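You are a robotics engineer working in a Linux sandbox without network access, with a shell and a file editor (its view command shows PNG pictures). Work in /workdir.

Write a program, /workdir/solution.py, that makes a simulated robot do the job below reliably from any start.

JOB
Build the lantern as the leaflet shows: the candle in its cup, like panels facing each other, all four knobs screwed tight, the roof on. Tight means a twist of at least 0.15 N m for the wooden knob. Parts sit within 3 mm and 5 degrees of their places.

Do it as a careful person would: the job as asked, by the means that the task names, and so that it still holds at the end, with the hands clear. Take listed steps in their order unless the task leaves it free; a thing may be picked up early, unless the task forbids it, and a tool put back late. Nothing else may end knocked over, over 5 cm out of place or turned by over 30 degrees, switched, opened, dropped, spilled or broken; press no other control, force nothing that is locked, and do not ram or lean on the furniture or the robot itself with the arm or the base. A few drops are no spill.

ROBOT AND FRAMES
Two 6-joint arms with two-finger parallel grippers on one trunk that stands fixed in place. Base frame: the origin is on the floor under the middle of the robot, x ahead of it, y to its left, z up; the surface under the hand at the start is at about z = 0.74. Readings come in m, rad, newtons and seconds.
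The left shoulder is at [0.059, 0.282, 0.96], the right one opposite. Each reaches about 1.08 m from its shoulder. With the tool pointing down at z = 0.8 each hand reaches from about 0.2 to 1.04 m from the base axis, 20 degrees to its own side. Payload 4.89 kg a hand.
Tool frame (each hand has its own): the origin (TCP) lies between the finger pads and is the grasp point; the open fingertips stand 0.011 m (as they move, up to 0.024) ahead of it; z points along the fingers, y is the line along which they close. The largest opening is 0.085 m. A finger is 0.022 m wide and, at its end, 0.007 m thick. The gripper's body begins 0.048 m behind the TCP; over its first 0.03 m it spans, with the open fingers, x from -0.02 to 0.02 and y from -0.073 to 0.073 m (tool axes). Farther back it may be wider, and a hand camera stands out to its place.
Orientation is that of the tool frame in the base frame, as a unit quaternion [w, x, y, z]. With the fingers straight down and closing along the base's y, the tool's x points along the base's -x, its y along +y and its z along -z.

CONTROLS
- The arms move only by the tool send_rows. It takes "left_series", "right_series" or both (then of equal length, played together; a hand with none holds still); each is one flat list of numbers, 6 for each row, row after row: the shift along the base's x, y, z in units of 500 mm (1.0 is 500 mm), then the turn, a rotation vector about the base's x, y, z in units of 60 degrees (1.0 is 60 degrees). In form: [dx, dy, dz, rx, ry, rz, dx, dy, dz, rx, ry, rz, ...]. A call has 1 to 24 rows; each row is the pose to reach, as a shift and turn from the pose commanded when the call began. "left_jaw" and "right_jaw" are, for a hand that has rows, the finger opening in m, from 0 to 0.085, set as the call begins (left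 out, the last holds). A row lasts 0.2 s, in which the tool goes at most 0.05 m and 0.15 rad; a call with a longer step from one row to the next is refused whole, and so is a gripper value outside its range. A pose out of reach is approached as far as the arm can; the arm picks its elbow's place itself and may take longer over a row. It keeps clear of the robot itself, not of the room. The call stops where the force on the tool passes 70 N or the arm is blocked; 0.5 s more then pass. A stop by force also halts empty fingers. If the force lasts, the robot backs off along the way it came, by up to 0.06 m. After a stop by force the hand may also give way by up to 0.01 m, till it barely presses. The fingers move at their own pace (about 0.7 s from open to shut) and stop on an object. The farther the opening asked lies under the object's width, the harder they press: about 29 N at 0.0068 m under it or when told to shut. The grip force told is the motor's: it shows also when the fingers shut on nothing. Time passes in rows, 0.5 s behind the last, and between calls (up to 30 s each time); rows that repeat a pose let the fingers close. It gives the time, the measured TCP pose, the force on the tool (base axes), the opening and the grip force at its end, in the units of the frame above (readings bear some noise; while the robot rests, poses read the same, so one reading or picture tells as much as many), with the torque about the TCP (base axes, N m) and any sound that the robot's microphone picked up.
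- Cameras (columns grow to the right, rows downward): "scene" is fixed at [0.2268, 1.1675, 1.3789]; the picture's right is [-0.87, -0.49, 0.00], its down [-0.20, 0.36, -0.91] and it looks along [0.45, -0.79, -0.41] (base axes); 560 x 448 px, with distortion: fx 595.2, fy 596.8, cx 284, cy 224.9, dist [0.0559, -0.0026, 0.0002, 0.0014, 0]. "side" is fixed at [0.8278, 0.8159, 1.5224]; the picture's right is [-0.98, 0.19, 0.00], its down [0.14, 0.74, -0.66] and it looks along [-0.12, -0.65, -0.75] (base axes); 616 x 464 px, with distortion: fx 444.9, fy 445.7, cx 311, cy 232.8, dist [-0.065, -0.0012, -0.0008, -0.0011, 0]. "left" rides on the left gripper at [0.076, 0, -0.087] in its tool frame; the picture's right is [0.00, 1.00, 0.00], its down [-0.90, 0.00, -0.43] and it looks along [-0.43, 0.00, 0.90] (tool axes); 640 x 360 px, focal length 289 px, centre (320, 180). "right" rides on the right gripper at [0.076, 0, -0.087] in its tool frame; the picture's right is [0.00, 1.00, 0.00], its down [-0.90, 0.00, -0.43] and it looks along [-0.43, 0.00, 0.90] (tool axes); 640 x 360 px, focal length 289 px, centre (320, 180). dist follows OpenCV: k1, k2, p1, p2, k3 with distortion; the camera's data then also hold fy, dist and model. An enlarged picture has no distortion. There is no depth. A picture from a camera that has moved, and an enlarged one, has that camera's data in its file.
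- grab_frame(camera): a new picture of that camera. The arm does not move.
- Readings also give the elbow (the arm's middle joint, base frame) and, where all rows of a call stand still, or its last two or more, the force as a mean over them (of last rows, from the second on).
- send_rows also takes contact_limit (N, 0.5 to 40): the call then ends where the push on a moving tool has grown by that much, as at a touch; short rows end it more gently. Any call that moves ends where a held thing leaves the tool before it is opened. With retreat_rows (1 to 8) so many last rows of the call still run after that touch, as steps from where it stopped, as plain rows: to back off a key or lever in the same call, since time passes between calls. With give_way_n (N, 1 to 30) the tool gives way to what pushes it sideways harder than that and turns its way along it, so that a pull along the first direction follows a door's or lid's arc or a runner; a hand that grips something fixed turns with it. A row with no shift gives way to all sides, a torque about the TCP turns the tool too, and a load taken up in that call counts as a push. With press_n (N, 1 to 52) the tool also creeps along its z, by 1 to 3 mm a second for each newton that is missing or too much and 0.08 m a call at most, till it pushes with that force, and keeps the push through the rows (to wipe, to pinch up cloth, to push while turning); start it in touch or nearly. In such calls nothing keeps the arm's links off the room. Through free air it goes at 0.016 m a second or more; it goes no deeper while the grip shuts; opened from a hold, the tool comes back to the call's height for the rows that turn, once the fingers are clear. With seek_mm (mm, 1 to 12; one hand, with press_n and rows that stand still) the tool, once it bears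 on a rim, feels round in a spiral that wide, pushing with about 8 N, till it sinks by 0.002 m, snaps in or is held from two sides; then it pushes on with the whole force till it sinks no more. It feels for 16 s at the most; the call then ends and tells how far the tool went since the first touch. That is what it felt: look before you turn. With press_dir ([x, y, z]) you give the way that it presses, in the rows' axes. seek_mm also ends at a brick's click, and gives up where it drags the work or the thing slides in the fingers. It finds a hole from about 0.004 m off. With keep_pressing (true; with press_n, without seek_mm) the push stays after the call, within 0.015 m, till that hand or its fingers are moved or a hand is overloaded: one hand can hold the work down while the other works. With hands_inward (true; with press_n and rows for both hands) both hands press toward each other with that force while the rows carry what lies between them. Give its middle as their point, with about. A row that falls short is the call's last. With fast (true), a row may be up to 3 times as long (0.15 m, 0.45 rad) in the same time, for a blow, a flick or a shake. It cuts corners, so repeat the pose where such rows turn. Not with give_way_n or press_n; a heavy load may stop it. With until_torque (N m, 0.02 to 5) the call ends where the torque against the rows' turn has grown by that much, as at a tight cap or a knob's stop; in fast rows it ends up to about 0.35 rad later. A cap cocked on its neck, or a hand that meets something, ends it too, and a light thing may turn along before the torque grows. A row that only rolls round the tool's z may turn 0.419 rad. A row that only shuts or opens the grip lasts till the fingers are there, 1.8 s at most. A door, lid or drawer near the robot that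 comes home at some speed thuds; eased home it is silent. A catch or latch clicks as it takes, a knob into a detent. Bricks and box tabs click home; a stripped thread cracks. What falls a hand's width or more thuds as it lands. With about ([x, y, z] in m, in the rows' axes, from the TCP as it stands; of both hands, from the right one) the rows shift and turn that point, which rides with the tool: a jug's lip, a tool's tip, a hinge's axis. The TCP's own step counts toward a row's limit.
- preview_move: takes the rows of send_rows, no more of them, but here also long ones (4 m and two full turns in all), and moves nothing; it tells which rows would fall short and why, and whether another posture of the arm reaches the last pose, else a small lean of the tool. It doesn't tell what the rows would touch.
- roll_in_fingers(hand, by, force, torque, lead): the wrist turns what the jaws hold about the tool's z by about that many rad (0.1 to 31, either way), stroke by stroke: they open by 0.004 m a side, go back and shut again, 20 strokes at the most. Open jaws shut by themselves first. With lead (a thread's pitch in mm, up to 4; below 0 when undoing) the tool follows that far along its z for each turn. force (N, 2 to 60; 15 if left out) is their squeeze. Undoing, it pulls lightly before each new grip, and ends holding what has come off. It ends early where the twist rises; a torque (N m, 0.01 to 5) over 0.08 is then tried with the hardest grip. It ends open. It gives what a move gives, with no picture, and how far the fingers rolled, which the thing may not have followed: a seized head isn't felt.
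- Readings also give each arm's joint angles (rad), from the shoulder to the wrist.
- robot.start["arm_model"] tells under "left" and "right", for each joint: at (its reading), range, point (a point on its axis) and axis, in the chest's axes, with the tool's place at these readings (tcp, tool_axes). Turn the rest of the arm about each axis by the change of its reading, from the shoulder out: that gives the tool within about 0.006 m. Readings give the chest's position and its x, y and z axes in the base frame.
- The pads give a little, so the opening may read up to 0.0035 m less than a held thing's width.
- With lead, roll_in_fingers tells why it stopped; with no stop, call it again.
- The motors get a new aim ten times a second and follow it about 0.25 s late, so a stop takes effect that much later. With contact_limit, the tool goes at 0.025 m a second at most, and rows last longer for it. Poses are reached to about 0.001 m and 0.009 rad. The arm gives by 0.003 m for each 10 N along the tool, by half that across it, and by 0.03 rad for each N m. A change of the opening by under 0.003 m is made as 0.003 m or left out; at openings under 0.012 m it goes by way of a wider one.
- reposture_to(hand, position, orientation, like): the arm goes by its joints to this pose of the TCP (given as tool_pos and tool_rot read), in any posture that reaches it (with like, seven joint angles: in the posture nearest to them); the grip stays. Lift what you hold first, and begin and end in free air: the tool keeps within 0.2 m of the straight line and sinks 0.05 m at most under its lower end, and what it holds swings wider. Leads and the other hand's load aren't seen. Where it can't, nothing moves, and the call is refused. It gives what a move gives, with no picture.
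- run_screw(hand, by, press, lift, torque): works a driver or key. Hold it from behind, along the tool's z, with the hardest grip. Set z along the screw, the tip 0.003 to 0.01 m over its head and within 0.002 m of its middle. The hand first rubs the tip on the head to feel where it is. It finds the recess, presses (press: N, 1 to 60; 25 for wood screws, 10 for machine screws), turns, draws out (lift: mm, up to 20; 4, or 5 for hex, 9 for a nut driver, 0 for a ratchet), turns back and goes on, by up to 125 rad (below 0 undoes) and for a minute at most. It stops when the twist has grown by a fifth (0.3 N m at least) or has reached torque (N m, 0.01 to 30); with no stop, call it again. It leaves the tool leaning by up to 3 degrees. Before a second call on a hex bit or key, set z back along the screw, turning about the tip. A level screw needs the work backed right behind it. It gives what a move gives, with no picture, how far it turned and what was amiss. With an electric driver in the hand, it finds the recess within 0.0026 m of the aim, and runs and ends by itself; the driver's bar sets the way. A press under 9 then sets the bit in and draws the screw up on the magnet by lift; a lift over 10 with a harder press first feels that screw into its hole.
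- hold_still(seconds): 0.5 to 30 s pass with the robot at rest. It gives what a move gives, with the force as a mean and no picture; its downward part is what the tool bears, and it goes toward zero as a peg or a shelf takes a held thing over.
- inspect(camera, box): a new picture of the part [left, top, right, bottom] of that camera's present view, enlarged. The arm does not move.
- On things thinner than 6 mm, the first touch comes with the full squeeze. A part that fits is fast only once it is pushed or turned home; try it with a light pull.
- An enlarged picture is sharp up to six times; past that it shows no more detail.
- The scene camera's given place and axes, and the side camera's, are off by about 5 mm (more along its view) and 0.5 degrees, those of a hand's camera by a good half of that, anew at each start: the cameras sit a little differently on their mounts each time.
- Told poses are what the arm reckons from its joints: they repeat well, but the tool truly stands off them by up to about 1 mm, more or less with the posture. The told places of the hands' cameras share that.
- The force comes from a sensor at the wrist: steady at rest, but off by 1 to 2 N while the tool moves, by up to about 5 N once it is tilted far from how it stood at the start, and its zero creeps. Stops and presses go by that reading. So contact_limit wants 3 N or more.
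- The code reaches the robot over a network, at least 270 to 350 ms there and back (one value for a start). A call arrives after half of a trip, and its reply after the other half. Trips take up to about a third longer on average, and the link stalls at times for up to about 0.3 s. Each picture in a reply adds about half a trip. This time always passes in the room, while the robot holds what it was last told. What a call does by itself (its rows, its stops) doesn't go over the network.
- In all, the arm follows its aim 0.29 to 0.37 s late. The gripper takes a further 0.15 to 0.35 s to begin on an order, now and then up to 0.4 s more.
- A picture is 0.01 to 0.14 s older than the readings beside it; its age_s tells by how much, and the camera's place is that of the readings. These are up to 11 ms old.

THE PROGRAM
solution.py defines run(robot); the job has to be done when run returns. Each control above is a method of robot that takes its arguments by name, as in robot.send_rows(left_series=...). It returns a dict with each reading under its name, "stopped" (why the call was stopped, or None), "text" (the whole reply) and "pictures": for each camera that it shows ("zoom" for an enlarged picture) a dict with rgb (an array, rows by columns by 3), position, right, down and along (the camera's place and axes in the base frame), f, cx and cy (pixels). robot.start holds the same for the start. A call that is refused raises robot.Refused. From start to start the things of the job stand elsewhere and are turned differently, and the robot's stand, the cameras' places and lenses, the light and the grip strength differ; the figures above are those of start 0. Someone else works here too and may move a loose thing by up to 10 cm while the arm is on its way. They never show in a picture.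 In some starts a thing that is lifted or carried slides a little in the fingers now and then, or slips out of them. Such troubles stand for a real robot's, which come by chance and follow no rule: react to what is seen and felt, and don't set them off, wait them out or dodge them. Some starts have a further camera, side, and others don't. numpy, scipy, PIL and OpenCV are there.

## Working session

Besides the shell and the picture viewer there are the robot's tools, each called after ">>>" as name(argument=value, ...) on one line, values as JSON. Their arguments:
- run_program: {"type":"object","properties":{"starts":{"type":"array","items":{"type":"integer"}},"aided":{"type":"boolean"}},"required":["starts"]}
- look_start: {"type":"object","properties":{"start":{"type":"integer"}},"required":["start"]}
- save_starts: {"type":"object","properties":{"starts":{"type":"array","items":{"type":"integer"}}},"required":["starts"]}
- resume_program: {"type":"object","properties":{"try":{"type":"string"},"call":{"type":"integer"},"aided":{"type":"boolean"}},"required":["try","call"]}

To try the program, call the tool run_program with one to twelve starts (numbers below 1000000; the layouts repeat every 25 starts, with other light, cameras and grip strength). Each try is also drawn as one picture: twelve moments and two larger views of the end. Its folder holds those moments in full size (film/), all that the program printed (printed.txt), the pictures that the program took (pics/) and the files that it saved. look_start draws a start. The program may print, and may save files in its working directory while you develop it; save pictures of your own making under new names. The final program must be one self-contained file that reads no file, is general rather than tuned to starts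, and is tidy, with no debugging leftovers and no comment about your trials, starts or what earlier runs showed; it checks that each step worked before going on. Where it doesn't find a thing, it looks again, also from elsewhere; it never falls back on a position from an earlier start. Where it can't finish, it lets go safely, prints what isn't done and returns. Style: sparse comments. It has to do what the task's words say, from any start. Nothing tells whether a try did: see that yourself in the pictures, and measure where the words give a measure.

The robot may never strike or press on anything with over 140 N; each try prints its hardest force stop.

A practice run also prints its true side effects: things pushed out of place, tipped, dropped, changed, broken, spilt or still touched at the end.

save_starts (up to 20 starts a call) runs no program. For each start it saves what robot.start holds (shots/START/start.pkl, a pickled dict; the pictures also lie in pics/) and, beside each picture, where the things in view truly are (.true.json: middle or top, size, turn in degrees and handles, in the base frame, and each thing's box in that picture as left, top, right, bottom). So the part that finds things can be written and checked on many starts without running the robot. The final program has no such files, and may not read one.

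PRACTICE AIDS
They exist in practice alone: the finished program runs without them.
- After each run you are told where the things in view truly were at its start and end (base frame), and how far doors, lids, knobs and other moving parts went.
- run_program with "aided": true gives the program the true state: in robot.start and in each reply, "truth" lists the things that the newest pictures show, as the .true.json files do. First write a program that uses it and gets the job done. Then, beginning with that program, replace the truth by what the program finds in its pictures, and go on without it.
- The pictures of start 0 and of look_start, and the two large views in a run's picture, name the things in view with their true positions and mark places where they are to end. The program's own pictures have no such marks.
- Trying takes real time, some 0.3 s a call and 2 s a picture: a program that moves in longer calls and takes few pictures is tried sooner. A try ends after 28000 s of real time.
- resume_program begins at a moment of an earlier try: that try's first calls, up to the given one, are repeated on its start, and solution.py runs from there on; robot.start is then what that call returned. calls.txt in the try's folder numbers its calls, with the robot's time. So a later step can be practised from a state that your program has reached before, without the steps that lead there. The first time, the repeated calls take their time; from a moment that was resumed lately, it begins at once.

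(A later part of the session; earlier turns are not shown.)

```bash
cd /workdir && ls && ls src && wc -l src/*.py && diff -r src src_048 && echo same; ls runs | tail -15
```

```text
build.py
dev
ends.png
exp
final_048.py
lay.py
lg.py
log.txt
m.png
m1.png
m2.png
mont.py
pics
runs
shots
sm.py
solution.py
src
src_016
src_026
src_028
src_031
src_037
src_040
src_048
start0
a_geometry.py
b_parts.py
c_vision.py
d_search.py
e_arm.py
f_plan.py
g_job.py
   230 src/a_geometry.py
   217 src/b_parts.py
   292 src/c_vision.py
   189 src/d_search.py
   166 src/e_arm.py
   360 src/f_plan.py
   699 src/g_job.py
  2153 total
same
047_start114
047_start115
047_start116
048_start117
048_start118
048_start119
048_start120
048_start121
048_start122
048_start123
048_start124
048_start125
048_start126
049_start123
049_start124
```

```bash
cd /workdir && cat src/g_job.py
```

```text
# ---------------------------------------------------------------- the job

PARKING = np.array([0.45, 0.42, 1.1])
# Where the left hand looks from: x, y, its turn and its forward tilt in degrees.
LOOKOUTS = ((0.62, 0.40, 0, 0), (0.80, 0.50, -70, 0), (0.80, 0.30, -70, 0), (0.77, 0.10, -70, 0), (0.78, 0.12, 0, 35),
            (0.77, 0.05, 70, 0), (0.80, 0.25, 70, 0), (0.82, 0.45, 70, 0), (0.80, 0.42, -20, 35))
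SLID = np.array([0.004, 0.002, 0.008, 0.01, 0.01, 0.02])
SWUNG = np.array([0.008, 0.002, 0.008, 0.02, 0.08, 0.02])
IN_PLACE = np.array([0.001, 0.001, 0.0006, 0.002, 0.002, 0.01])
SEATED = np.array([0.002, 0.002, 0.003, 0.01, 0.01, 0.05])
TIGHT, THREAD_PITCH, KNOB_HOLD = 0.25, 1.0, 0.031
CERTAIN, SURE, LIKELY = 0.45, 0.36, 0.26
SETBACKS = 12
UPRIGHT = np.array([rot_z(turn * DEG) for turn in range(0, 360, 15)])

POST_FOOT = BOARD - 4
FRAME_FOOT = POST_FOOT + POST_LENGTH
FRAME_TOP = FRAME_FOOT + FRAME_HEIGHT
SIDES = [rot_z(k * np.pi / 2) @ site(0, RODS[0, 1], BOARD) for k in range(4)]
# For each kind, in the leaflet's order: its seats in the base's frame, how far above a seat (mm) it meets a rim,
# and the kind that it fits into.
Step = collections.namedtuple("Step", "seats rims host")
STEPS = {CUP: Step([site(z=BOARD - 4)], [4], BASE),
         CANDLE: Step([site(z=BOARD)], [14], CUP),
         POST: Step([site(x, y, POST_FOOT) for x, y in RODS], [ROD_TOP - POST_FOOT, 4], BASE),
         ARCHED: Step(SIDES, [FRAME_FOOT - BOARD], POST),
         CROSSED: Step(SIDES, [FRAME_FOOT - BOARD], POST),
         FRAME: Step([site(z=FRAME_FOOT)], [ROD_TOP - FRAME_FOOT], BASE),
         KNOB: Step([site(x, y, FRAME_TOP) for x, y in RODS], [ROD_TOP - FRAME_TOP], BASE),
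         ROOF: Step([site(z=FRAME_TOP - 7)], [7], FRAME)}
PROBES = sorted(box(range(-2, 3), range(-2, 3), [0]) * MM, key=norm)[:13]
GROOVE_PROBES = box([0], (0, 0.5, -0.5, 1, -1), [0]) * MM


def leeway(rim):
    """How far a part's height may be misjudged before it is unclear on which side of a rim it is."""
    return np.clip(0.6 * rim, 2.4 * MM, 7.5 * MM)


def knob_hold(knob, turn):
    """The tool's pose for turning a knob that sits on its rod."""
    return shift(*knob.pose[:3, 3] + KNOB_HOLD * UP) @ rot_z(turn) @ DOWN


class Blocked(Trouble):
    """No way is found to take a thing."""


class GivingUp(Exception):
    """The job cannot be finished."""


class Builder:
    def __init__(self, robot):
        self.robot = robot
        self.hands = [Hand(robot, name) for name in HANDS]
        self.calibrated = set()
        self.scene = Scene()
        self.rounds = -1
        self.last_seen = []

    # ------------------------------------------------ getting about

    def park(self, hand):
        goal = shift(*PARKING * hand.mirror) @ DOWN
        if norm(goal[:3, 3] - hand.pose[:3, 3]) > 0.02:
            self.drive(hand, goal)

    def drive(self, hand, goal, jaw=None):
        load = (hand.held.shape, hand.grip) if hand.held else None
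        opening = hand.opening if jaw is None else max(jaw, hand.opening)
        poses = self.scene.route(hand, hand.pose, goal, opening, self.scene.bodies(hand.held), load,
                                 careful=bool(load))
        if not poses:
            raise Trouble(f"the {hand.name} hand finds no clear way")
        hand.move(poses, jaw=jaw)

    def travel(self, hand, goal, jaw=None):
        for other in self.hands:
            if other is not hand:
                self.park(other)
        self.drive(hand, goal, jaw)

    # ------------------------------------------------ looking

    def look_round(self, sway):
        views = []
        for hand in self.hands:
            for x, y, turn, tilt in LOOKOUTS:
                self.travel(hand, shift(x - 0.02 * abs(sway), y * hand.side, 1.05)
                            @ rot_z((turn + 25 * sway) * hand.side * DEG) @ rot_y(-tilt * DEG) @ DOWN, WIDE_OPEN)
                views.append(hand.look())
                if hand not in self.calibrated and hand.calibrate():
                    self.calibrated.add(hand)
        return views

    def survey(self):
        """Finds the base and everything that is not built in yet."""
        for _ in range(3):
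            self.rounds += 1
            missing = self.take_stock(Survey(self.look_round((self.rounds + 1) % 3 - 1)))
            if not missing:
                return
            print("Not found yet:", ", ".join(missing))
        for kind in (BASE, RACK, self.due()):
            if kind and not self.scene.loose(kind):
                raise GivingUp(f"the {kind.name} cannot be found")

    def due(self):
        return next((kind for kind in STEPS if len(self.scene.built(kind)) < kind.count), None)

    def take_stock(self, survey):
        """Rebuilds the scene from a survey; gives the names of what is missing."""
        scene = self.scene
        scene.corners = survey.corners if scene.corners is None else scene.corners
        self.last_seen += scene.loose(*STEPS)
        built = scene.built(*STEPS)
        scene.things = scene.all(LEAFLET, RACK) + (scene.all(BASE) + built if built else [])
        if built:
            views = clear_views(survey.views, scene.base.pose[:3, 3], [], 12) or survey.views
            self.measure_lantern(views[::-1][:8], 0.11, 45 * DEG, least=0.2)
        kinds = LEAFLET, BASE, RACK, ARCHED, CROSSED, FRAME, ROOF, CUP, POST, CANDLE, KNOB
        looks = (self.standing, SURE), (self.on_lantern, SURE), (self.toppled, CERTAIN), (self.perched, LIKELY)
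        for look, least in looks:
            for kind in filter(scene.lacks, kinds):
                found, survey.candidates[kind] = survey.candidates[kind] + look(survey, kind), []
                for merit, thing in sorted(found, key=lambda pair: -pair[0]):
                    if scene.lacks(kind) and scene.has_room_for(thing):
                        if merit > least:
                            scene.things.append(thing)
                        else:
                            survey.candidates[kind].append((merit, thing))
                        if merit > 0.1: dbg('  found', kind.name, thing.pose, look.__name__, round(merit, 2))  # dbg
        for candle in scene.loose(CANDLE):
            if candle.fallen:
                candle.pose = flame_first(survey.views, candle.pose, scene.bodies(candle))
        missing = list(filter(scene.lacks, kinds))
        self.last_seen = [thing for thing in self.last_seen if thing.kind in missing]
        return [kind.name for kind in missing]

    def standing(self, survey, kind):
        """Things that may be of this kind and stand as at the start, each with its score."""
        scene = self.scene
        if kind is RACK:
            racks = [fit.pose for fit in survey.search(FULL_RACK, FULL_RACK.upright, scene.bodies(), 6)]
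            return [(np.mean([0] + [merit for merit, _ in self.panels_in(survey, T)]) + 0.1, Thing(kind, T))
                    for T in racks]
        if kind in PANELS:
            return [(merit, panel) for rack in scene.all(RACK) for merit, panel in self.panels_in(survey, rack.pose)
                    if panel.kind is kind]
        return [(fit.score, Thing(kind, fit.pose))
                for fit in survey.search(kind, kind.upright, scene.bodies(), 3 + 2 * scene.lacks(kind))]

    def on_lantern(self, survey, kind):
        """The same for the open seats, if it is this kind's turn."""
        scene, found = self.scene, []
        if scene.all(BASE) and kind is self.due():
            for seat in self.open_seats(kind)[::len(kind.turns)]:
                top = (scene.base.pose @ seat)[:3, 3] + kind.shape.height * UP
                views = clear_views(survey.views, top, []) or survey.views
                fit, seated = self.fit_seat(views, kind, seat, scene.bodies())
                thing = Thing(kind, fit.pose, PERCHED)
                if seated or kind is KNOB:
                    scene.seat(thing, seat, fit.pose)
                found.append((score(views, kind, fit, scene.bodies()) - 0.08, thing))
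        return found

    def toppled(self, survey, kind):
        """The same for things that have fallen on the table."""
        ways = [(form, form.tipped) for form in fallen_forms(kind)] + [(kind, kind.upright)] * (kind in PANELS)
        return [(fit.score, Thing(form, fit.pose))
                for form, rests in ways for fit in survey.search(form, rests, self.scene.bodies(), 6)]

    def perched(self, survey, kind):
        """The same for things that have come to rest on others, near where they were last or may be now."""
        lost = [thing for thing in self.last_seen if thing.kind is kind
                and all(norm(thing.pose[:3, 3] - twin.pose[:3, 3]) > 0.01 for twin in self.scene.all(kind))]
        if not lost:
            return []
        likely = [thing for merit, thing in survey.candidates[kind] if thing.spread is RESTING and merit > LIKELY]
        form, found = fallen_forms(kind)[-1], []
        for hint in likely[:1] + lost[-1:]:
            if all(merit < CERTAIN for merit, _ in found):
                fits = survey.search_near(form, apply(hint.pose, hint.shape.middle), self.scene.bodies())
                found += [(fit.score, Thing(form, fit.pose, PERCHED)) for fit in fits]
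        return found

    def panels_in(self, survey, rack):
        """For each slot of a rack, the panel that suits it best and its score."""
        found = []
        for slot in SLOTS:
            others = [body for body in self.scene.bodies() if body[0] is not ARCHED.shape and body[0] is not RACK.shape]
            others += [(RACK.shape, rack)] + [(ARCHED.shape, rack @ other) for other in SLOTS if other is not slot]
            views = clear_views(survey.views, (rack @ slot @ site(z=PANEL_HEIGHT))[:3, 3], others)
            if views:
                fit = locate(views, ARCHED.shape, rack @ slot, 3 * MM, 0, others)
                match, kind = max(((colour_match(views, kind, fit.pose, others), kind) for kind in PANELS),
                                  key=lambda pair: pair[0])
                dbg('  slot', kind.name, fit.pose, round(fit.quality, 2), round(match, 2))  # dbg
                found.append((1.25 * fit.quality * np.sqrt(match), Thing(kind, fit.pose)))
        return found

    def surroundings(self, *without):
        """All that may hide something, held things included."""
        return (self.scene.bodies(*without, *(hand.held for hand in self.hands))
                + [(hand.held.shape, hand.pose @ hand.grip) for hand in self.hands if hand.held])

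    def measure(self, views, thing, reach=6 * MM, swing=4 * DEG):
        """Finds a thing anew near where it was; tells how far it was off."""
        others = self.surroundings(thing)
        swing *= bool(thing.shape.period) or thing.fallen
        fit = locate(views, thing.shape, thing.pose, reach, swing, others, thing.spread)
        for T, swing in thing.lookalikes():
            rival = locate(views, thing.shape, T, reach, swing, others, thing.spread)
            dbg('  flipped', round(fit.quality, 2), round(rival.quality, 2))  # dbg
            fit = rival if rival.quality > 1.08 * fit.quality else fit
        change = offset(thing.pose, fit.pose)
        dbg('  measure', thing.kind.name, fit.pose, change, 'q %.2f n %d' % (fit.quality, fit.count))  # dbg
        dbg_draw('measure', views, [(thing.shape, fit.pose)], others)  # dbg
        if fit.quality < (0.3 if norm(change[:3]) < 2.5 * MM else 0.45) or fit.count < 25:
            raise Trouble(f"the {thing.kind.name} is not where it was")
        self.scene.put(thing, fit.pose)
        return norm(change[:3]) + norm(change[3:]) * max(0.04, thing.shape.radius)

    def measure_lantern(self, views, reach=5 * MM, swing=2 * DEG, slack=0.0, least=0.28):
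        """Finds the base anew, with all that is built on it; a shift under slack is put down to a poor view."""
        scene = self.scene
        parts = scene.built(FRAME, KNOB, ROOF) or scene.built(*STEPS)
        whole = joined([(BASE.shape, np.eye(4))] + [(part.shape, part.seat) for part in parts])
        others = self.surroundings(scene.base, *parts)
        upright = shift(*scene.base.pose[:2, 3], TABLE) @ rot_z(heading(scene.base.pose))
        fit = locate(views, whole, upright, reach, swing, others)
        change = norm(fit.pose[:2, 3] - upright[:2, 3])
        dbg('  lantern', fit.pose, offset(scene.base.pose, fit.pose), 'q %.2f n %d' % (fit.quality, fit.count))  # dbg
        dbg_draw('lantern', views, [(whole, fit.pose)], others)  # dbg
        if fit.quality < least + 0.1 * (change > 2.5 * MM) or fit.count < 25:
            raise Trouble("the lantern is not where it was")
        if change > slack:
            scene.put(scene.base, fit.pose)

    def measure_grip(self, hand, views):
        """Finds how the held thing sits in the fingers."""
        thing, views = hand.held, [view.in_tool() for view in views]
        slid = [Fit(views, thing.shape, shift(x * MM, 0, z * MM) @ hand.grip, SLID, reach=1.2 * MM, prior=hand.grip)
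                for x in (-2.3, 0, 2.3) for z in range(-12, 13, 2)]
        fit = max(slid, key=lambda fit: fit.quality - 0.04 * (norm(offset(hand.grip, fit.pose)[:3]) > 2.5 * MM))
        swings = [rot_y(angle * DEG) @ hand.grip for angle in range(-20, 21)]
        swung = best_guess(views, thing.shape, swings, grid(14 * MM, MM, (1, 0, 0), (0, 0, 1)), MM, [])[0]
        swung = Fit(views, thing.shape, swung, SWUNG)
        if swung.quality > (1.15 if thing.form is thing.kind else 1.02) * fit.quality:
            fit = swung
        dbg('  grip', thing.kind.name, offset(hand.grip, fit.pose), 'q %.2f %.2f n %d' % (fit.quality, swung.quality, fit.count))  # dbg
        dbg_draw('grip', views[::-1], [(thing.shape, fit.pose)], [])  # dbg
        if fit.quality > 0.25:
            hand.grip = fit.pose

    # ------------------------------------------------ taking and setting down

    def close_in(self, hand, thing, grasp, opening):
        """Goes over a thing and looks at it; tells whether it lies as was thought."""
        self.travel(hand, self.scene.standoff(hand, thing, grasp), opening)
        view, swing = hand.look(), 4 * DEG
        if thing.kind is KNOB:
            view, swing = hand.close_up(view, apply(thing.pose, thing.shape.vertices)), thing.shape.period / 2
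        as_thought = self.measure([view], thing, swing=swing) < 4 * MM
        if thing.kind is CUP and other_way_up(view, thing.pose):
            thing.pose, as_thought = thing.end_for_end(), False
        return as_thought

    def take(self, hand, thing, grasp, lift=LIFT):
        """Grips a thing and lifts it; a grasp that fails is shunned from then on."""
        goal = thing.pose @ grasp
        self.scene.misses.append(goal)
        hand.follow(line(hand.pose, goal, 0.01), contact_limit=6)
        if norm(hand.pose[:3, 3] - goal[:3, 3]) > 5 * MM:
            raise Trouble(f"the fingers met something on their way to the {thing.kind.name}")
        hand.set_jaw(0)
        dbg('  width', hand.opening)  # dbg
< truncated lines 281-409 >
...:2, 3]) > 0.02 for other in rivals)]
        if kind in PANELS:
            for twin in self.scene.built(kind):
                free = [S for S in free if norm(S[:2, 3] + twin.seat[:2, 3]) < 0.02]
        return [S @ turn for S in free for turn in kind.turns]

    def hover(self, kind):
        return (STEPS[kind].rims[0] + 26) * MM

    def plan_building(self, thing):
        targets = [self.scene.base.pose @ seat for seat in self.open_seats(thing.kind)]
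        return self.scene.plan(self.hands, thing, targets, self.hover(thing.kind), upright=thing.kind is KNOB)

    def build_in(self, kind):
        """Takes one more part of this kind to its seat, by way of the table where one move won't do."""
        scene = self.scene
        loose = sorted(scene.loose(kind), key=lambda t: min(norm(t.pose[:2, 3] - h.shoulder[:2]) for h in self.hands))
        if not loose:
            raise Trouble(f"no {kind.name} is found")
        thing = loose[0]
        thing.moves += 1
        if thing.moves > 6:
            raise Trouble(f"the {kind.name} cannot be brought to the lantern")
        rehearsal = kind is FRAME and thing.spread is RESTING and self.plan_building(thing)
        if rehearsal:
            # The held frame hides the lantern from the hand's camera.
            self.travel(rehearsal.hand, raised(rehearsal.target @ rehearsal.grasp, rehearsal.hover))
            self.measure_lantern([rehearsal.hand.look()])
        try:
            plan = self.carry(thing, lambda: self.plan_righting(thing) if thing.fallen else (
                self.plan_building(thing) or self.plan_aside(thing, then=lambda: self.plan_building(thing))))
        except Blocked:
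            if self.make_room(thing):
                return
            raise
        if lowest(thing.shape, plan.target) < TABLE + 0.01:
            thing.spread = RESTING
            self.set_down(plan.hand, plan.target)
        else:
            self.insert(plan.hand, inv(scene.base.pose) @ plan.target)

    def aim(self, hand, seat):
        """Looks at the held part and at what it fits into; gives the pose where the part is to sit, or None."""
        scene, thing = self.scene, hand.held
        step = STEPS[thing.kind]
        hand.move([hand.pose])
        wide = hand.look()
        rim, held = raised(scene.base.pose @ seat, step.rims[0] * MM), hand.pose @ hand.grip
        foot = thing.shape.vertices * [1, 1, 0]
        near = [hand.close_up(wide, np.vstack([apply(rim, foot), apply(held, thing.shape.vertices)]))]
        if thing.kind in PANELS:
            corner = foot[norm(apply(held, foot) - wide.camera[:3, 3]).argmin()] + square(0.04, 0)
            near.append(hand.close_up(wide, np.vstack([apply(rim, corner), apply(held, corner)])))
        self.measure_grip(hand, near)
        self.measure_lantern([wide], slack=3.5 * MM * (thing.kind is FRAME))
        if thing.kind is KNOB:
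            expected = scene.base.pose @ seat
            fit = locate(near, STUB, expected, 4 * MM, 0, [(thing.shape, hand.pose @ hand.grip)], IN_PLACE)
            dbg('  near', offset(expected, fit.pose), 'q %.2f n %d' % (fit.quality, fit.count))  # dbg
            dbg_draw('near', near, [(STUB, fit.pose)], [])  # dbg
            least = 0.5 if norm(offset(expected, fit.pose)[:2]) < 1.5 * MM else 0.62
            return fit.pose if fit.quality > least and fit.count > 40 else None
        hosts = [scene.base] if step.host is BASE else [
            part for part in scene.built(step.host) if norm(part.seat[:2, 3] - seat[:2, 3]) < 0.08]
        shape = joined([(host.shape, inv(scene.base.pose) @ host.pose) for host in hosts])
        fit = Fit(near, shape, scene.base.pose, IN_PLACE, self.surroundings(*hosts), 1.2 * MM)
        dbg('  near', offset(scene.base.pose @ seat, fit.pose @ seat), 'q %.2f n %d' % (fit.quality, fit.count))  # dbg
        dbg_draw('near', near[::-1], [(shape, fit.pose)], self.surroundings(*hosts))  # dbg
        base = fit.pose if fit.quality > 0.3 else scene.base.pose
        return raised(base, max(TABLE - base[2, 3], 0)) @ seat

    def pass_rim(self, hand, target, rim):
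        """Lowers the held part past a rim, trying a step to each side where it bears on it; tells whether it is in."""
        def height():
            return (hand.pose @ hand.grip)[2, 3] - target[2, 3]

        def over(probe, level):
            return (target[:3, 3] + level * UP + hand.pose[:3, :3] @ probe * [1, 1, 0]
                    - hand.pose[:3, :3] @ hand.grip[:3, 3])

        def descend(probe):
            level = max(height(), rim) + 3.5 * MM if stops else rim + 3 * MM
            if height() < level - MM:
                hand.creep(hand.pose[:3, 3] + (level - height()) * UP, 2 * MM, 15)
            hand.creep(over(probe, level), 6 * MM, 9)
            dbg('  over', offset(target, hand.pose @ hand.grip))  # dbg
            hand.creep(over(probe, rim - 11 * MM), limit=6)
            dbg('  probe', probe / MM, 'below rim %.1f' % ((rim - height()) / MM), 'ok' if height() < rim - leeway(rim) else 'no')  # dbg
            return height()

        probes, stops = GROOVE_PROBES if hand.held.kind in PANELS else PROBES[:1] if hand.held.on_trial else PROBES, []
        for probe in probes:
            stops.append(descend(probe))
            inside = np.clip(max(stops) - MM, rim, rim + 2 * MM) - leeway(rim)
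            if min(stops) < inside:
                return stops[-1] < inside or descend(probes[np.argmin(stops)]) < inside
        return False

    def lower(self, hand, target, limit):
        """Lowers the held part straight down till it is borne; gives its height over the target."""
        for step, above in ((6 * MM, 5 * MM), (MM, -8 * MM)):
            drop = (hand.pose @ hand.grip)[2, 3] - target[2, 3] - above
            if drop > 0 and not hand.creep(hand.pose[:3, 3] - drop * UP, step, limit):
                break
        dbg('  lowered', offset(target, hand.pose @ hand.grip))  # dbg
        return (hand.pose @ hand.grip)[2, 3] - target[2, 3]

    def slide_in(self, hand, target, rims):
        """Brings the held part past the rims down to the target, easing it where it jams; tells whether it is home."""
        free = hand.force
        if not all(self.pass_rim(hand, target, rim * MM) for rim in rims):
            return False
        if rims and rims[-1] < 8:
            return True
        least, stuck = np.inf, 0
        while stuck < 4:
            height = self.lower(hand, target, 7 + 3 * stuck)
            if height < (8 if stuck else 3) * MM:
                return True
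            stuck = 1 + stuck * (height > least - 4 * MM)
            least = min(least, height)
            push = (hand.force - free) * [1, 1, 0]
            hand.creep(hand.pose[:3, 3] + 2 * MM * UP + (norm(push) > 1.2) * MM * push / max(norm(push), 1), limit=20)
        return False

    def insert(self, hand, seat):
        scene, thing = self.scene, hand.held
        kind, hover = thing.kind, self.hover(thing.kind)
        for twist in (0, 0.4, -0.4, 0, 0.7, -0.7):
            self.travel(hand, raised(scene.base.pose @ seat @ inv(hand.grip), hover))
            target = self.aim(hand, seat)
            if target is None:
                hover += 4 * MM
                continue
            if kind is KNOB:
                self.screw(hand, target)
                break
            target = target @ rot_z(twist * DEG)
            if not kind.shape.period:
                target = target @ rot_z(heading(inv(target) @ hand.pose @ hand.grip))
            hand.square_up(target @ inv(hand.grip))
            if self.slide_in(hand, target, STEPS[kind].rims):
                self.release(hand, 0.05)
                break
            self.withdraw(hand, target[2, 3] + hover - (hand.pose @ hand.grip)[2, 3])
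            if thing.on_trial:
                return self.turn_over(hand)
        else:
            raise Trouble(f"the {kind.name} does not go in")
        self.check_seat(hand, thing, seat)

    def screw(self, hand, target):
        """Sets the held knob on its rod and turns it down till it is tight."""
        tip = raised(target, STEPS[KNOB].rims[0] * MM)
        for level in (12 * MM, 5 * MM):
            hand.creep(tip[:3, 3] + level * UP - hand.pose[:3, :3] @ hand.grip[:3, 3], 6 * MM)
        if self.lower(hand, tip, 4) > MM:
            # It may be resting on the rod's end: feel round for the hole before the fingers first open.
            hand.follow([hand.pose] * 2, press_n=8, seek_mm=4)
            dbg('  sought', offset(tip, hand.pose @ hand.grip))  # dbg
            target = shift(*offset(target, hand.pose @ hand.grip)[:2], 0) @ target
        knob, hand.held = hand.held, None
        self.scene.put(knob, target)
        self.tighten(hand, knob)

    def tighten(self, hand, knob):
        """Turns the knob in the fingers till the wrist feels the twist, setting the hand square on it in between."""
        start = hand.pose
        for turn in (10, 31, 31, 31, 31):
            hand.note(self.robot.roll_in_fingers(hand=hand.name, by=turn, force=15, torque=TIGHT, lead=THREAD_PITCH))
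            dbg(hand, 'roll', offset(knob.pose, hand.pose)[:3].round(4))  # dbg
            slipping = re.search(r"about ([0-9.]+) N m", hand.stopped or "")
            knob.tight = float(slipping[1]) >= 0.8 * TIGHT if slipping else "twist" in (hand.stopped or "")
            if knob.tight or hand.opening < KNOB.width / 2:
                break
            hand.move(line(hand.pose, knob_hold(knob, heading(hand.pose @ DOWN))))
        hand.move(line(hand.pose, raised(hand.pose, 0.04), 0.02))
        hand.move(line(hand.pose, raised(start, 0.045)))
        if not knob.tight:
            raise Trouble("a knob does not get tight")

    def retighten(self, knob):
        hand, turn = min(itertools.product(self.hands, (0, 90 * DEG, -90 * DEG)),
                         key=lambda way: way[0].strain(raised(knob_hold(knob, way[1]), 0.04)))
        self.travel(hand, hand.pulled_in(raised(knob_hold(knob, turn), 0.04)), KNOB.width + 0.014)
        self.measure_lantern([hand.look()])
        hand.move(line(hand.pose, knob_hold(knob, turn), 0.01), contact_limit=6)
        self.tighten(hand, knob)

    def fit_seat(self, views, kind, seat, others):
        """Looks for a part at a seat; gives the fit, and whether it shows the part sitting there."""
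        target, rim = self.scene.base.pose @ seat, STEPS[kind].rims[-1] * MM
        swing = kind.shape.period / 2 * (kind is KNOB)
        fit, high = (locate(views, kind.shape, raised(target, up), 2 * MM, swing, others, SEATED)
                     for up in (0, min(rim, 0.015)))
        fit = high if high.quality > 1.05 * fit.quality else fit
        error = offset(target, fit.pose)
        dbg('  check', kind.name, error, 'q %.2f %.2f n %d' % (fit.quality, high.quality, fit.count))  # dbg
        dbg_draw('check', views[::-1], [(kind.shape, fit.pose)], others)  # dbg
        return fit, (fit.quality > 0.4 and fit.count > 20 and norm(error[:2]) < 3 * MM and error[2] < leeway(rim)
                     and norm(error[3:5]) < 3 * DEG)

    def check_seat(self, hand, thing, seat):
        """Looks whether a part that was let go sits in its place, in doubt from other sides too."""
        scene, above, views = self.scene, hand.pose, []
        for turn in (0, 50, -50):
            goal = hand.pulled_in(moved(above, [0, 0, 0.02, 0, 0, turn * DEG]))
            if turn and np.isfinite(hand.strain(goal)):
                self.travel(hand, goal)
            wide = hand.look()
            views.append(hand.close_up(wide, apply(scene.base.pose @ seat, thing.shape.vertices)))
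            thing.seat = seat
            try:
                self.measure_lantern([wide])
            finally:
                thing.seat = None
            fit, seated = self.fit_seat(views, thing.kind, seat, self.surroundings(thing))
            if seated:
                return scene.seat(thing, seat, fit.pose)
        raise Trouble(f"the {thing.kind.name} does not sit in its place")

    # ------------------------------------------------ the whole

    def withdraw(self, hand, height):
        if height > 0:
            hand.follow(line(hand.pose, hand.pulled_in(raised(hand.pose, height)), 0.01), contact_limit=20)

    def recover(self):
        """Leaves both hands empty and above everything; what is held goes back to where it was taken from."""
        for hand in self.hands:
            if hand.held and hand.held.kind is BASE:
                hand.follow(line(hand.pose, raised(hand.pose, -0.004), 0.002))
                hand.held = None
            if hand.held:
                self.withdraw(hand, CRUISE - lowest(hand.held.shape, hand.pose @ hand.grip))
                self.set_down(hand, hand.held.pose, anyhow=True)
            elif lowest(fingers(0), hand.pose) < CRUISE:
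                hand.set_jaw(hand.opening + 0.01)
                self.withdraw(hand, CRUISE - lowest(fingers(0), hand.pose))

    def stand_clear(self):
        """Lets go and parks both hands; what cannot be taken back is lowered onto what lies under it."""
            self.recover()
        for hand in self.hands:
                if hand.held:
                    self.lower(hand, shift(z=TABLE), 5)
                    self.release(hand, 0.05)
                self.park(hand)

    def build(self):
        self.survey()
        if not self.scene.built(POST):
            self.position_base()
        for knob in self.scene.built(KNOB):
            if not knob.tight:
                self.retighten(knob)
        while self.due():
            self.build_in(self.due())

    def work(self):
        """Builds on after each setback from what a new survey shows, as long as that leads anywhere."""
        setbacks = 0
        while setbacks < SETBACKS:
            done = len(self.scene.built(*STEPS))
            try:
                self.recover()
                self.build()
                break
            except GivingUp as reason:
                print("Giving up:", reason)
                break
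            except Exception as trouble:
                print("Setback:", trouble)
                dbg('SETBACK', trouble if isinstance(trouble, Trouble) else traceback.format_exc())  # dbg
                setbacks = 1 + setbacks * (len(self.scene.built(*STEPS)) == done)
        self.stand_clear()
        self.report()

    def report(self):
        shortfalls = [(f"{kind.name}: not built in", kind.count - len(self.scene.built(kind))) for kind in STEPS]
        shortfalls.append(("knob: not tight", sum(not knob.tight for knob in self.scene.built(KNOB))))
        undone = [f"{what} ({count})" for what, count in shortfalls if count]
        print("Not done - " + "; ".join(undone) if undone else "The lantern is built.")


def run(robot):
    return dbg_run(Builder(robot))  # dbg
    Builder(robot).work()
```

```bash
cd /workdir && sed -n 278,412p src/g_job.py
```

```text
            raise Trouble(f"the fingers met something on their way to the {thing.kind.name}")
        hand.set_jaw(0)
        dbg('  width', hand.opening)  # dbg
        if not -4.5 * MM < hand.opening - thing.form.width < (5 if thing.fallen else 2.5) * MM:
            raise Trouble(f"the fingers did not get the {thing.kind.name}")
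        self.scene.misses.pop()
        hand.held, hand.grip = thing, inv(hand.pose) @ thing.pose
        centred = inv(grasp)
        hand.grip = moved(hand.grip, offset(hand.grip, centred) * [0, 1, 0, 1, 0, 1])
        hand.move(line(hand.pose, raised(hand.pose, lift), 0.008))

    def release(self, hand, rise):
        thing = hand.held
        self.scene.put(thing, hand.pose @ hand.grip)
        hand.held = None
        hand.set_jaw(thing.form.width + 0.009)
        if thing.form is not thing.kind:
            hand.move(line(hand.pose, hand.pose @ shift(z=-0.016), 0.005))
        hand.move(line(hand.pose, hand.pulled_in(raised(hand.pose, rise)), 0.02))

    def set_down(self, hand, target, anyhow=False):
        """Puts the held thing on the table, or a panel into the rack; anyhow lets go even where it rests too high."""
        thing = hand.held
        rims = [RACK_DEPTH] if thing.kind in PANELS and lowest(thing.shape, target) > TABLE + 3 * MM else []
        self.travel(hand, hand.pulled_in(raised(target @ inv(hand.grip), 0.03 + sum(rims) * MM)))
        self.measure_grip(hand, [hand.look()])
        hand.move(line(hand.pose, raised(target @ inv(hand.grip), 0.022 + sum(rims) * MM), 0.008, 0.04))
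        hand.square_up(target @ inv(hand.grip))
        if not self.slide_in(hand, target, rims) and not anyhow:
            raise Trouble(f"the {thing.kind.name} does not come to rest as it should")
        self.release(hand, 0.05)
        self.scene.put(thing, target)
        if not thing.fallen:
            thing.form = thing.kind

    def carry(self, thing, planner):
        """Picks a thing up by the planner's choice, planning anew if a close look shows it lying otherwise."""
        for _ in range(4):
            plan = planner()
            if not plan:
                raise Blocked(f"no way is clear to move the {thing.kind.name}")
            dbg('plan', thing.kind.name, plan.hand.name, thing.pose @ plan.grasp, '->', plan.target @ plan.grasp, round(plan.cost, 2))  # dbg
            if self.close_in(plan.hand, thing, plan.grasp, plan.opening):
                self.take(plan.hand, thing, plan.grasp)
                return plan
        raise Trouble(f"the {thing.kind.name} is not seen clearly")

    def plan_aside(self, thing, keep_out=(), then=None, rests=UPRIGHT):
        """A transfer to one of the rests at a free place on the table, from which the next transfer can be planned."""
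        scene, start = self.scene, thing.pose
        for spot in scene.free_spots(thing, rests[0], self.hands, keep_out):
            plan = scene.plan(self.hands, thing, shift(*spot) @ rests, 0.03, patience=100)
            if plan and then:
                thing.pose = plan.target
                plan = then() and plan
                thing.pose = start
            if plan:
                return plan
        return None

    def plan_righting(self, thing):
        """A transfer that stands a fallen thing up, or else one that lays it ready for that."""
        def standing_up():
            x, y, _ = apply(thing.pose, thing.shape.middle)
            return self.scene.plan(self.hands, thing, shift(x, y, TABLE) @ UPRIGHT, 0.03, patience=50)

        forms = fallen_forms(thing.kind)
        ways = [(form, None, UPRIGHT) for form in forms]
        ways += [(form, standing_up, rot_z(turn * DEG) @ lying @ form.turns)
                 for turn in (0, 180, 45, -45, 90, -90) for form in forms for lying, _ in form.tipped[:1]]
        poses = [thing.pose] + [thing.end_for_end()] * thing.either_way
        for (thing.form, then, rests), thing.pose in itertools.product(ways, poses):
            plan = self.plan_aside(thing, then=then, rests=rests)
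            if plan:
                return plan
        return None

    def turn_over(self, hand):
        """Puts the held post back and lays it down, to be stood up on its other end."""
        post = hand.held
        self.set_down(hand, post.pose)
        crosswise = np.vstack([rot_z(turn * DEG) @ POST.tipped[0][0] @ POST.turns for turn in (90, -90)])
        plan = self.carry(post, lambda: self.plan_aside(post, rests=crosswise))
        self.set_down(plan.hand, plan.target)
        post.pose, post.either_way, post.moves = post.end_for_end(), False, 0

    def make_room(self, thing):
        """Moves aside the nearest part that may be in the fingers' way; tells whether there was one."""
        middle = apply(thing.pose, thing.shape.middle)
        keep_out = BASE.shape, shift(*middle[:2], TABLE)
        near = [other for other in self.scene.loose(*STEPS) if other is not thing and other.kind not in PANELS
                and gap(*keep_out, other.shape, other.pose) < 0.02]
        for other in sorted(near, key=lambda other: gap(thing.shape, thing.pose, other.shape, other.pose)):
            with contextlib.suppress(Blocked):
                self.move_aside(other, [keep_out])
                return True
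        return False

    def move_aside(self, thing, keep_out):
        plan = self.carry(thing, lambda: self.plan_aside(thing, keep_out))
        self.set_down(plan.hand, plan.target)

    # ------------------------------------------------ the base

    def position_base(self):
        """Draws the base to where both hands can work on it, clearing its way first."""
        scene = self.scene
        for _ in range(20):
            base = scene.base
            if scene.stretch(self.hands, np.r_[base.pose[:2, 3], heading(base.pose)]) < 0.6:
                return
            pull = scene.plan_base(self.hands)
            if not pull:
                return
            hand, grasp, poses, way, blockers = pull
            dbg('base', hand.name, base.pose @ grasp, poses[0], poses[-1], way[-1], [b.kind.name for b in blockers])  # dbg
            if blockers:
                self.move_aside(blockers[0], [(base.shape, T) for T in way])
            elif self.close_in(hand, base, grasp, 0.022):
                self.take(hand, base, grasp, 0.008)
                hand.move([raised(T @ grasp, 0.008) for T in subdivided(poses, 0.008)])
                hand.move(line(hand.pose, poses[-1] @ grasp, 0.002))
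                self.release(hand, 0.07)
                scene.put(base, poses[-1])
                self.measure_lantern([hand.look()], 0.03, 20 * DEG, least=0.25)

    # ------------------------------------------------ building in

    def open_seats(self, kind):
        seats = STEPS[kind].seats
        rivals = self.scene.built(*(PANELS if kind in PANELS else [kind]))
        free = [S for S in seats if all(norm(S[:2, 3] - other.seat[:2, 3]) > 0.02 for other in rivals)]
        if kind in PANELS:
            for twin in self.scene.built(kind):
                free = [S for S in free if norm(S[:2, 3] + twin.seat[:2, 3]) < 0.02]
```

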